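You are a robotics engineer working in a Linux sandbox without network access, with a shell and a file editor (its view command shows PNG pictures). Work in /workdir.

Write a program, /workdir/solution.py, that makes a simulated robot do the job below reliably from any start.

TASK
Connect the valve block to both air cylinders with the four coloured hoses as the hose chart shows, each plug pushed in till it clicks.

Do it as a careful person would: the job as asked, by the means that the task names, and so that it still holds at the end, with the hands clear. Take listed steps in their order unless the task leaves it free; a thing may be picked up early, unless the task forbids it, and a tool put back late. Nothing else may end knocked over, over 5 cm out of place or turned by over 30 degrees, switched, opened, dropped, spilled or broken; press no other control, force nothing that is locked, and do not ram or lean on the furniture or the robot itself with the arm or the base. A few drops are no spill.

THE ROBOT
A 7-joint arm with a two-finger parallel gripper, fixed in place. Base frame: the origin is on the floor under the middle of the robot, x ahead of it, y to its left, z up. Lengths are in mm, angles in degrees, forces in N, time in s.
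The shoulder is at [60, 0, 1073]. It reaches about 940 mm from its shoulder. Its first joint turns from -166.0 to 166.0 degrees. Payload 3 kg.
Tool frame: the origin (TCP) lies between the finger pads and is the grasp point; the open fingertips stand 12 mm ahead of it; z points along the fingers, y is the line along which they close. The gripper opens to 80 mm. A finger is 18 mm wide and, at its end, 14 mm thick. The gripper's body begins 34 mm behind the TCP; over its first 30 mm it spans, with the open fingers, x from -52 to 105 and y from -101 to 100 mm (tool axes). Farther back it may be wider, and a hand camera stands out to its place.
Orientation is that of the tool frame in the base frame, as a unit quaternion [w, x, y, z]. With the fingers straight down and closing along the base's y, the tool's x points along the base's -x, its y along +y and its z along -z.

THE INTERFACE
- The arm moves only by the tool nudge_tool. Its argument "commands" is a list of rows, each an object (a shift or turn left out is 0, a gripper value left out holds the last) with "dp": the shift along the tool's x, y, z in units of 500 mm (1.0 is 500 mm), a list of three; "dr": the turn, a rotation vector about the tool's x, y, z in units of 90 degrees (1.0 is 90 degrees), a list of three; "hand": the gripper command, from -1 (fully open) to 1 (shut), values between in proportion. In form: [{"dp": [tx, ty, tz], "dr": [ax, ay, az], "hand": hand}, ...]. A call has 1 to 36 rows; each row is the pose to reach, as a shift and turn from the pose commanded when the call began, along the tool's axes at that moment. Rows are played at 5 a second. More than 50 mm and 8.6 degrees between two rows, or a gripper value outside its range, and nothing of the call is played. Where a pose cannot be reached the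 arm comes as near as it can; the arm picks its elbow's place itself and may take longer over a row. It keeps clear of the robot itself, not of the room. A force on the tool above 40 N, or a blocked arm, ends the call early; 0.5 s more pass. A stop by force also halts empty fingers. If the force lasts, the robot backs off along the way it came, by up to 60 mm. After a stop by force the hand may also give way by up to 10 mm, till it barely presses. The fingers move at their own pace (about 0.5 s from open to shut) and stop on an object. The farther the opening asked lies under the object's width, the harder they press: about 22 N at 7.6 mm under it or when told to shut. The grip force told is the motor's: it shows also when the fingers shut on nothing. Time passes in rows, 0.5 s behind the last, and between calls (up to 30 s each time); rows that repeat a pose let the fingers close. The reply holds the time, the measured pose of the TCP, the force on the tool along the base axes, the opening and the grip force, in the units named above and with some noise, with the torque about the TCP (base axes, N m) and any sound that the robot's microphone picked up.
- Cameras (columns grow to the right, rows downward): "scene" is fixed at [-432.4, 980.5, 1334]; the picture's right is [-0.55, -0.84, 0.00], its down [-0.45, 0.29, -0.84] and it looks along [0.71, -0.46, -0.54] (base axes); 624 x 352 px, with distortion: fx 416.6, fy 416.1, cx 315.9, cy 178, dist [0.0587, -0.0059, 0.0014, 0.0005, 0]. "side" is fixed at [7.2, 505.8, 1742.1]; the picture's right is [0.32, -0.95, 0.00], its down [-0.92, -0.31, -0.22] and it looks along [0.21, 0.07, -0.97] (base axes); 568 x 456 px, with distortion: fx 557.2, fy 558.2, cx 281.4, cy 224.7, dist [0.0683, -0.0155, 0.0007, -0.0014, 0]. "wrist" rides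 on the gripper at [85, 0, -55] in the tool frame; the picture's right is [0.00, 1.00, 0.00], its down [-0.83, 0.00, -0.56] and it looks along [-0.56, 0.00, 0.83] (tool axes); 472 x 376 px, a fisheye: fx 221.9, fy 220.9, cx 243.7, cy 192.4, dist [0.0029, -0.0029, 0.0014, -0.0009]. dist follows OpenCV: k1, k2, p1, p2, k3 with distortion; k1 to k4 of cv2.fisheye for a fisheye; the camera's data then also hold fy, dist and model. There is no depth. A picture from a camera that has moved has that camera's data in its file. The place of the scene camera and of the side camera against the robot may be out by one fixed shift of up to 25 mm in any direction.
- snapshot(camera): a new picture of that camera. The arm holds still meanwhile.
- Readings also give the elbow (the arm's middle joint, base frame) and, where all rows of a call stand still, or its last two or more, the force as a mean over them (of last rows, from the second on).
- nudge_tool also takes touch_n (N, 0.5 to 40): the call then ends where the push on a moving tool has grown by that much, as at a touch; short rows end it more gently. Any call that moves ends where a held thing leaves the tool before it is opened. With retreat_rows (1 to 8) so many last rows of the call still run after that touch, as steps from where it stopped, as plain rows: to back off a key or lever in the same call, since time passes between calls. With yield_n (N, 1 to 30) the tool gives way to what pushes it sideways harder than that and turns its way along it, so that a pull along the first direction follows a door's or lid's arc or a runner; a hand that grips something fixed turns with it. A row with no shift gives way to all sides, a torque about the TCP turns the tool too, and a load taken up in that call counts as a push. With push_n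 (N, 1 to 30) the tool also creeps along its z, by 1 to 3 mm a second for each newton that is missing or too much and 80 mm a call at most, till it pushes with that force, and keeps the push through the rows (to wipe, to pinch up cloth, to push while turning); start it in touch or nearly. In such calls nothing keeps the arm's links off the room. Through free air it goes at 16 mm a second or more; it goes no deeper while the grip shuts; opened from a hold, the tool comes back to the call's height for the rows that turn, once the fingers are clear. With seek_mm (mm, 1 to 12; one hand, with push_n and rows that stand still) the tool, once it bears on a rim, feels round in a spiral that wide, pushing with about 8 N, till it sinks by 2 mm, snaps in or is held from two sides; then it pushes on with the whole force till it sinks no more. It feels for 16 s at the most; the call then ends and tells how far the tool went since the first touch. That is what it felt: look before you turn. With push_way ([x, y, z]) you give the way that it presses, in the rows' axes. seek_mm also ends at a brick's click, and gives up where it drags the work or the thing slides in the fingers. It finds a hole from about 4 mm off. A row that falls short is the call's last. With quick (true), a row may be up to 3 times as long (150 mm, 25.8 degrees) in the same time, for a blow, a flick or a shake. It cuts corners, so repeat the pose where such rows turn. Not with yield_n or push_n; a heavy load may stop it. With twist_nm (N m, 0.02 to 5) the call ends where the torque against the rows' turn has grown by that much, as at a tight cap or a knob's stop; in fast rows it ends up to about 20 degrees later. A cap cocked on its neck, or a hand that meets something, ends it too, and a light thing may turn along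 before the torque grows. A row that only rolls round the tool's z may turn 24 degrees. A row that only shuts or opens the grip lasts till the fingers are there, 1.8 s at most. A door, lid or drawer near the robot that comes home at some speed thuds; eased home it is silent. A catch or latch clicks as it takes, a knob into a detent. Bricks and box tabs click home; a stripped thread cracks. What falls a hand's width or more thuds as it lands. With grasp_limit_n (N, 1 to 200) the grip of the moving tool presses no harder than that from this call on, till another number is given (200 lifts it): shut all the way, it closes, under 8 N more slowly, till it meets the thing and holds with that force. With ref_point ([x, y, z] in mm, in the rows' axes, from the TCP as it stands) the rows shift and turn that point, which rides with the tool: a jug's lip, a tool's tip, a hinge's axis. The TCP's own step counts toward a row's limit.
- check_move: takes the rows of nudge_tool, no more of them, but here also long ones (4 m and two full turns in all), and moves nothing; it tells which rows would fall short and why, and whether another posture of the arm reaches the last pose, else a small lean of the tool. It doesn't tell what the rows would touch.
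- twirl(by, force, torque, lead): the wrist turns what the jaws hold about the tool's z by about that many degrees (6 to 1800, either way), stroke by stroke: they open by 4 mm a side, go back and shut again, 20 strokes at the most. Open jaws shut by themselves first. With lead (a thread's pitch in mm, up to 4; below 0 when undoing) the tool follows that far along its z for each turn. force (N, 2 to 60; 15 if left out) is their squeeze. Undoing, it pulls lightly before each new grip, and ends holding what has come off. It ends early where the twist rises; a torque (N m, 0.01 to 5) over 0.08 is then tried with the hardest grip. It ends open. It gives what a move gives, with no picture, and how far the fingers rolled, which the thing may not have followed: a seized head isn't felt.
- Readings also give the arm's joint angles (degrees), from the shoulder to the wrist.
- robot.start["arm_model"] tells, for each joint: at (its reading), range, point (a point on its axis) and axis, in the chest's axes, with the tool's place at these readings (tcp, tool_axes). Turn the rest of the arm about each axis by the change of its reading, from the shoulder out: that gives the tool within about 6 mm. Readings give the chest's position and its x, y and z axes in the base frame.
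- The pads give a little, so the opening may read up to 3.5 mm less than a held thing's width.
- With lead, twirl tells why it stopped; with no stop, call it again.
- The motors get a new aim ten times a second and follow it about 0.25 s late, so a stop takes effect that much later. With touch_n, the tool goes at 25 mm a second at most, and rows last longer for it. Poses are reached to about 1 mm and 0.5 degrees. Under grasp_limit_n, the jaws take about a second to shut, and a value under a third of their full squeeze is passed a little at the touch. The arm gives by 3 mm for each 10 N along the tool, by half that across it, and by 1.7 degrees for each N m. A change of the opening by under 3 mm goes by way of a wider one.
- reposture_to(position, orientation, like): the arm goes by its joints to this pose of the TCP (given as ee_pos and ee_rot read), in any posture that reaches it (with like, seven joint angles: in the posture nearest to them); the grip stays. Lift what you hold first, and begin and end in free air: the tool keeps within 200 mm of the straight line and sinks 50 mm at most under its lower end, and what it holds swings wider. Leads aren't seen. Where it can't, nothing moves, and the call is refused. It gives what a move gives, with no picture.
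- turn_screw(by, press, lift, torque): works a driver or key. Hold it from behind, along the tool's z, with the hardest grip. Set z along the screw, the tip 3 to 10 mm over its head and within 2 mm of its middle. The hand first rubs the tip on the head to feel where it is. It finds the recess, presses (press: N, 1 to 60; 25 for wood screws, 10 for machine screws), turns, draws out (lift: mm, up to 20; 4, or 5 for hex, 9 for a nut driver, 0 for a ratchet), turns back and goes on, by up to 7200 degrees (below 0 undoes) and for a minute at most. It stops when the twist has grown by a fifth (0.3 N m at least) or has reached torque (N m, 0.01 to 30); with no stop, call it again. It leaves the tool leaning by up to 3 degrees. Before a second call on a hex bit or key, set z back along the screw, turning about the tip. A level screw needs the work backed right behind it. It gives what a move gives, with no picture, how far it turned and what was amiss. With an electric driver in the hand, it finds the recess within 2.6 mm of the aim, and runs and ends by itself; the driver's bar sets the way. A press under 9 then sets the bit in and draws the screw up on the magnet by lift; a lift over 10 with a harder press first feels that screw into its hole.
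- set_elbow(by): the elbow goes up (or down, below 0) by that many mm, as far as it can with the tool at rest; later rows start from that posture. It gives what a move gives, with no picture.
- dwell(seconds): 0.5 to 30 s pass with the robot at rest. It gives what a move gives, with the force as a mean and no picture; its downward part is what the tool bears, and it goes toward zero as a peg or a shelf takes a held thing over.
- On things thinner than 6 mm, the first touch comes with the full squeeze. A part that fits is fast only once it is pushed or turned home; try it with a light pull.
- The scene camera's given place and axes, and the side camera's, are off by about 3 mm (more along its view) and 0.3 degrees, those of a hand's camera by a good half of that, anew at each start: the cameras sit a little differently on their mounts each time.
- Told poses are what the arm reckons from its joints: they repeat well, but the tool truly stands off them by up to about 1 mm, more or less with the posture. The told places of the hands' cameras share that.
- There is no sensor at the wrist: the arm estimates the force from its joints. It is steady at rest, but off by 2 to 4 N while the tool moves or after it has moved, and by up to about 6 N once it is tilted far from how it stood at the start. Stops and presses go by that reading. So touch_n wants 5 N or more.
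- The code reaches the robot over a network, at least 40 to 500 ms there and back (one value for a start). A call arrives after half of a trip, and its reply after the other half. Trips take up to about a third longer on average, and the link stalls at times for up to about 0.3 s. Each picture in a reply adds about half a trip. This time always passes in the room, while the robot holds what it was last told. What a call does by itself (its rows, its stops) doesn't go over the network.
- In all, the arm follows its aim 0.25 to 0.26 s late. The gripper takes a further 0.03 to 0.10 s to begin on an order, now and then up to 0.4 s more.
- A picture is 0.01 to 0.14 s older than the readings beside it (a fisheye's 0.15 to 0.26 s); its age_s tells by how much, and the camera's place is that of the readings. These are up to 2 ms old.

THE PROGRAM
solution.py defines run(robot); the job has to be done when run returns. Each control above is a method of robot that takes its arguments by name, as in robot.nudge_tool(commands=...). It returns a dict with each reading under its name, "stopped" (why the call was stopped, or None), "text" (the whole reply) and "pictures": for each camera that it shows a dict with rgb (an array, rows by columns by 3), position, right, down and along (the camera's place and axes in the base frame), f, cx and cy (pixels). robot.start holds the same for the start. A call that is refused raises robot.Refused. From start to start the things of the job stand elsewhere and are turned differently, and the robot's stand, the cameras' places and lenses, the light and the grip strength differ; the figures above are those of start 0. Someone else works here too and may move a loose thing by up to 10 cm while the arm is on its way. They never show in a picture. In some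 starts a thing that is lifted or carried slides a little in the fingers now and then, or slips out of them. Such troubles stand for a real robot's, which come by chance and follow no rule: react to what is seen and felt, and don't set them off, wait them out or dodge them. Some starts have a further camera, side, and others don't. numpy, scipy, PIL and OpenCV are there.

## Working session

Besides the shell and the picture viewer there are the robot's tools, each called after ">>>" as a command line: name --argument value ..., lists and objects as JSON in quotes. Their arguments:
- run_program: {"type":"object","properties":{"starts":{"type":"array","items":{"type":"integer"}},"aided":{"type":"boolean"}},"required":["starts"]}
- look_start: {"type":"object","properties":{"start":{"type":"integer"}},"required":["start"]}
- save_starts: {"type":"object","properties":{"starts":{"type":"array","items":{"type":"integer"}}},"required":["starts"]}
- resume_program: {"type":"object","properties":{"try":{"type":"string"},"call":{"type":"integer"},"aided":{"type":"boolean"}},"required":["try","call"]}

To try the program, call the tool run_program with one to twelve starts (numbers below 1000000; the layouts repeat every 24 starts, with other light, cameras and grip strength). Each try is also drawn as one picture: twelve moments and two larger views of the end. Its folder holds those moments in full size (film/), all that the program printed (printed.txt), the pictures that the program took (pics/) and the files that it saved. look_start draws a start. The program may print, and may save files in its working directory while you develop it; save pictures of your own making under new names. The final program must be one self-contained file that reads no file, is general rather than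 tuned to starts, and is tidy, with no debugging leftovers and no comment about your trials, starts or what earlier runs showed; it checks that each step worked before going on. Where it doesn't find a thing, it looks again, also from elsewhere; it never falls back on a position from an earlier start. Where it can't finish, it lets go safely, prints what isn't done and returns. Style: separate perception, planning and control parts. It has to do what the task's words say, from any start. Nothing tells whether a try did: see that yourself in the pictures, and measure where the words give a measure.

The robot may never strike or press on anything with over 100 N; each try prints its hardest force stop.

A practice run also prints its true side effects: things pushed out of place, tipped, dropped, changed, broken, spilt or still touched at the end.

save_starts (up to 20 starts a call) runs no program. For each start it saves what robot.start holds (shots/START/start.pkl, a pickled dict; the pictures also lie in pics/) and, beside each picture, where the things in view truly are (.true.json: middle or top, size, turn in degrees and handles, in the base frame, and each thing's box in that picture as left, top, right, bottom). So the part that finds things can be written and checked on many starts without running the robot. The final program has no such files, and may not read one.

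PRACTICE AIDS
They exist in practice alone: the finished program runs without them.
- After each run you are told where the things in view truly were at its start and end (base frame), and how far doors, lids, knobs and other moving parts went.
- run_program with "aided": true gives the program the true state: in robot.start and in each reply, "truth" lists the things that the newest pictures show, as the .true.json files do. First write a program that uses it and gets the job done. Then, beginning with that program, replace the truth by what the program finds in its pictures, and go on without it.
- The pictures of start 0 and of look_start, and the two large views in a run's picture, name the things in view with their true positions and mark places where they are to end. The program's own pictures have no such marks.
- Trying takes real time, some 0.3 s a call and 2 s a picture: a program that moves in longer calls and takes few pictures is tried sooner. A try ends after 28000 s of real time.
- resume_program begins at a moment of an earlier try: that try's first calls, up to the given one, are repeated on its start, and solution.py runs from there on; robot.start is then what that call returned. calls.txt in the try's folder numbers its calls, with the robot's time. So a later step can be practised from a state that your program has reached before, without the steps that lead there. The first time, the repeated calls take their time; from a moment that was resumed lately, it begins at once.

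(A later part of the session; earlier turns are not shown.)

View /tmp/end_044.png

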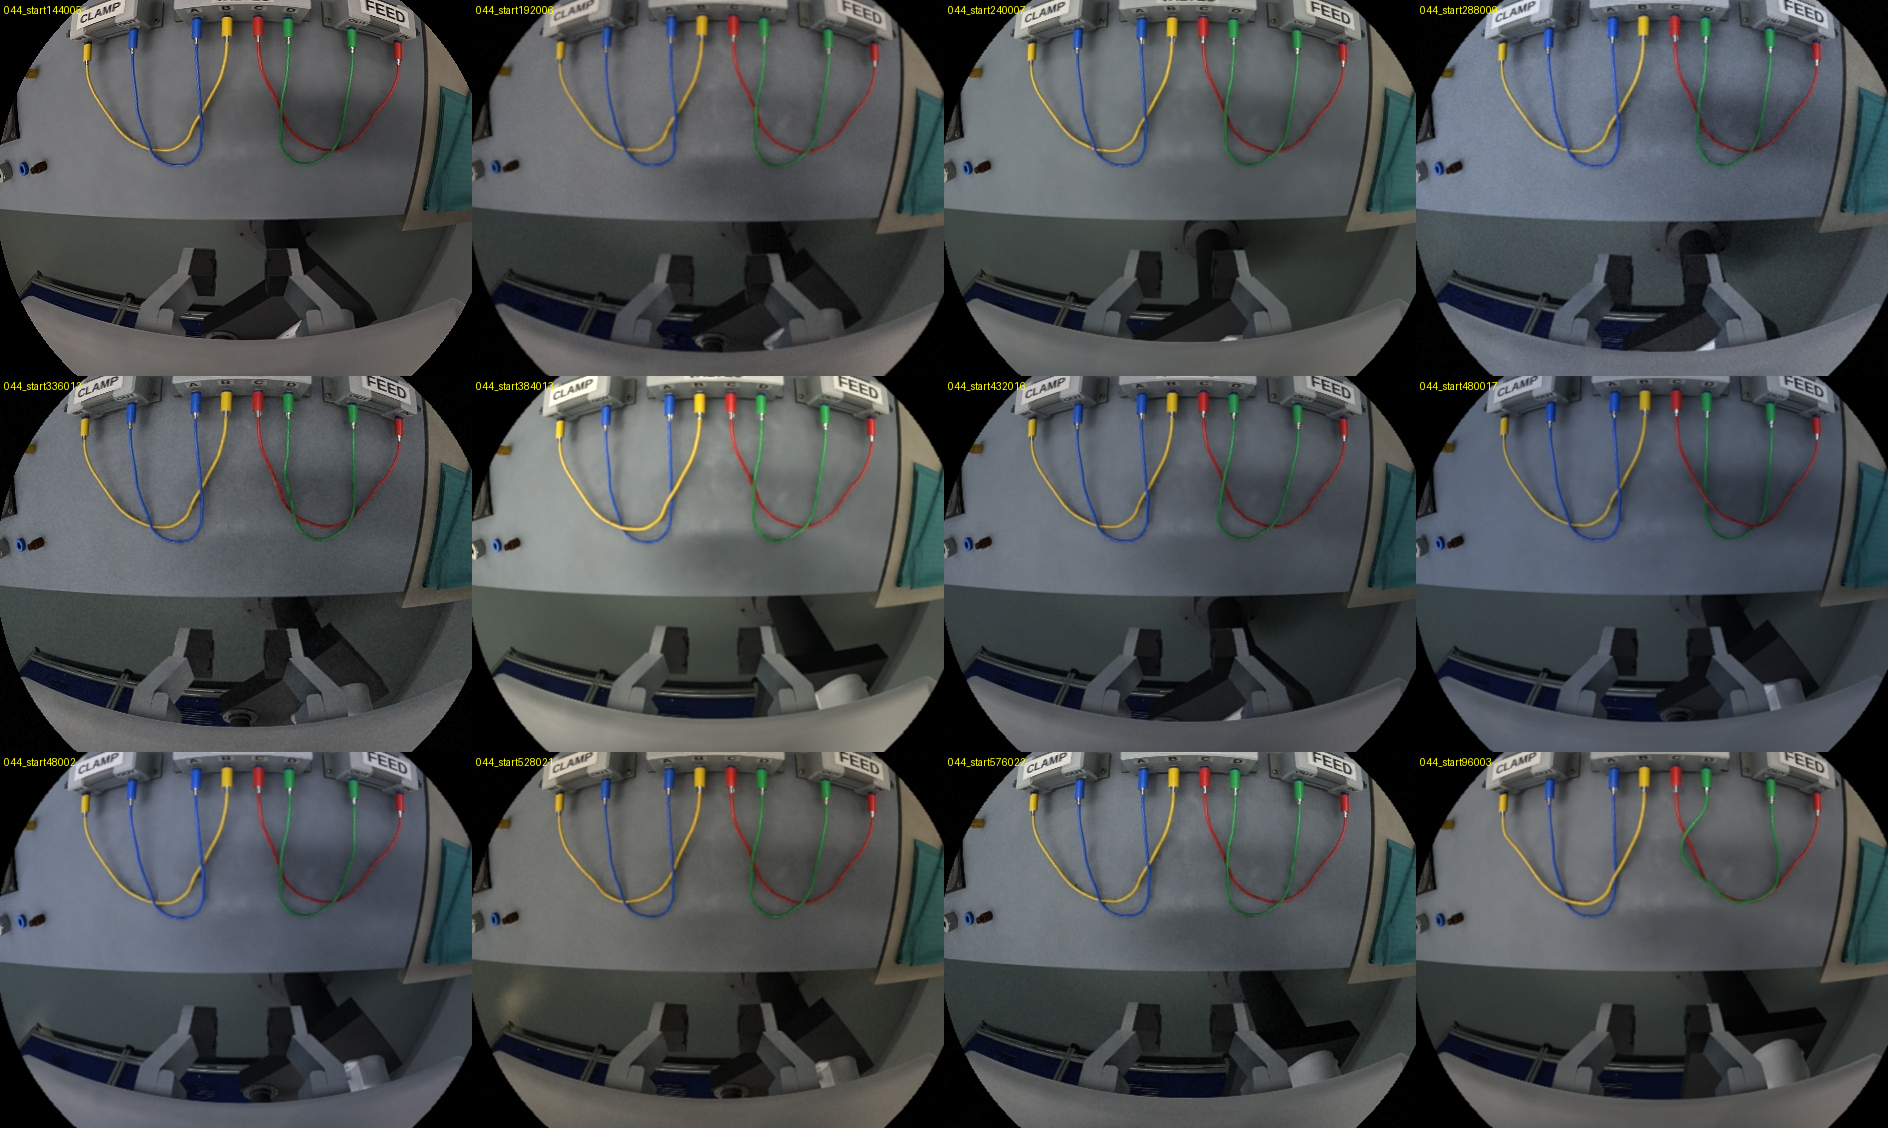

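View /tmp/end_041.png

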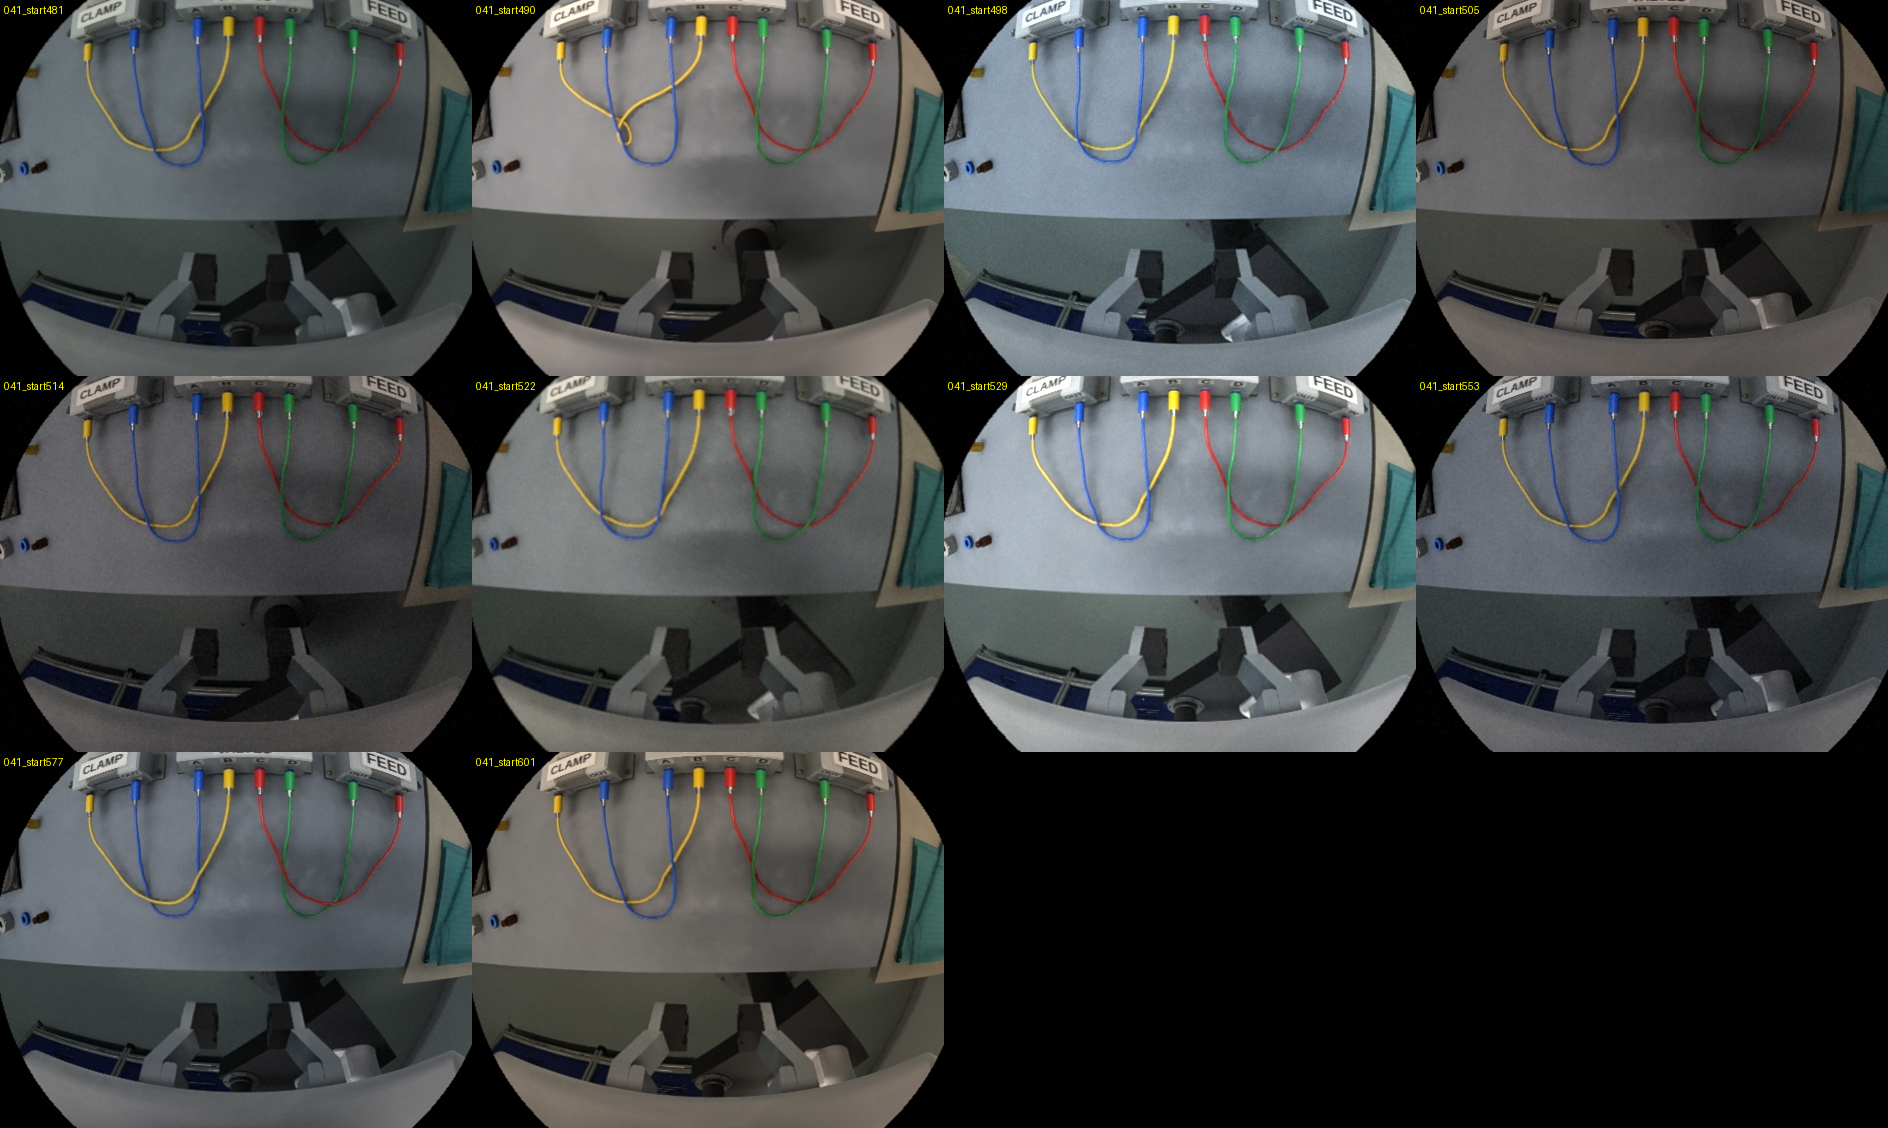

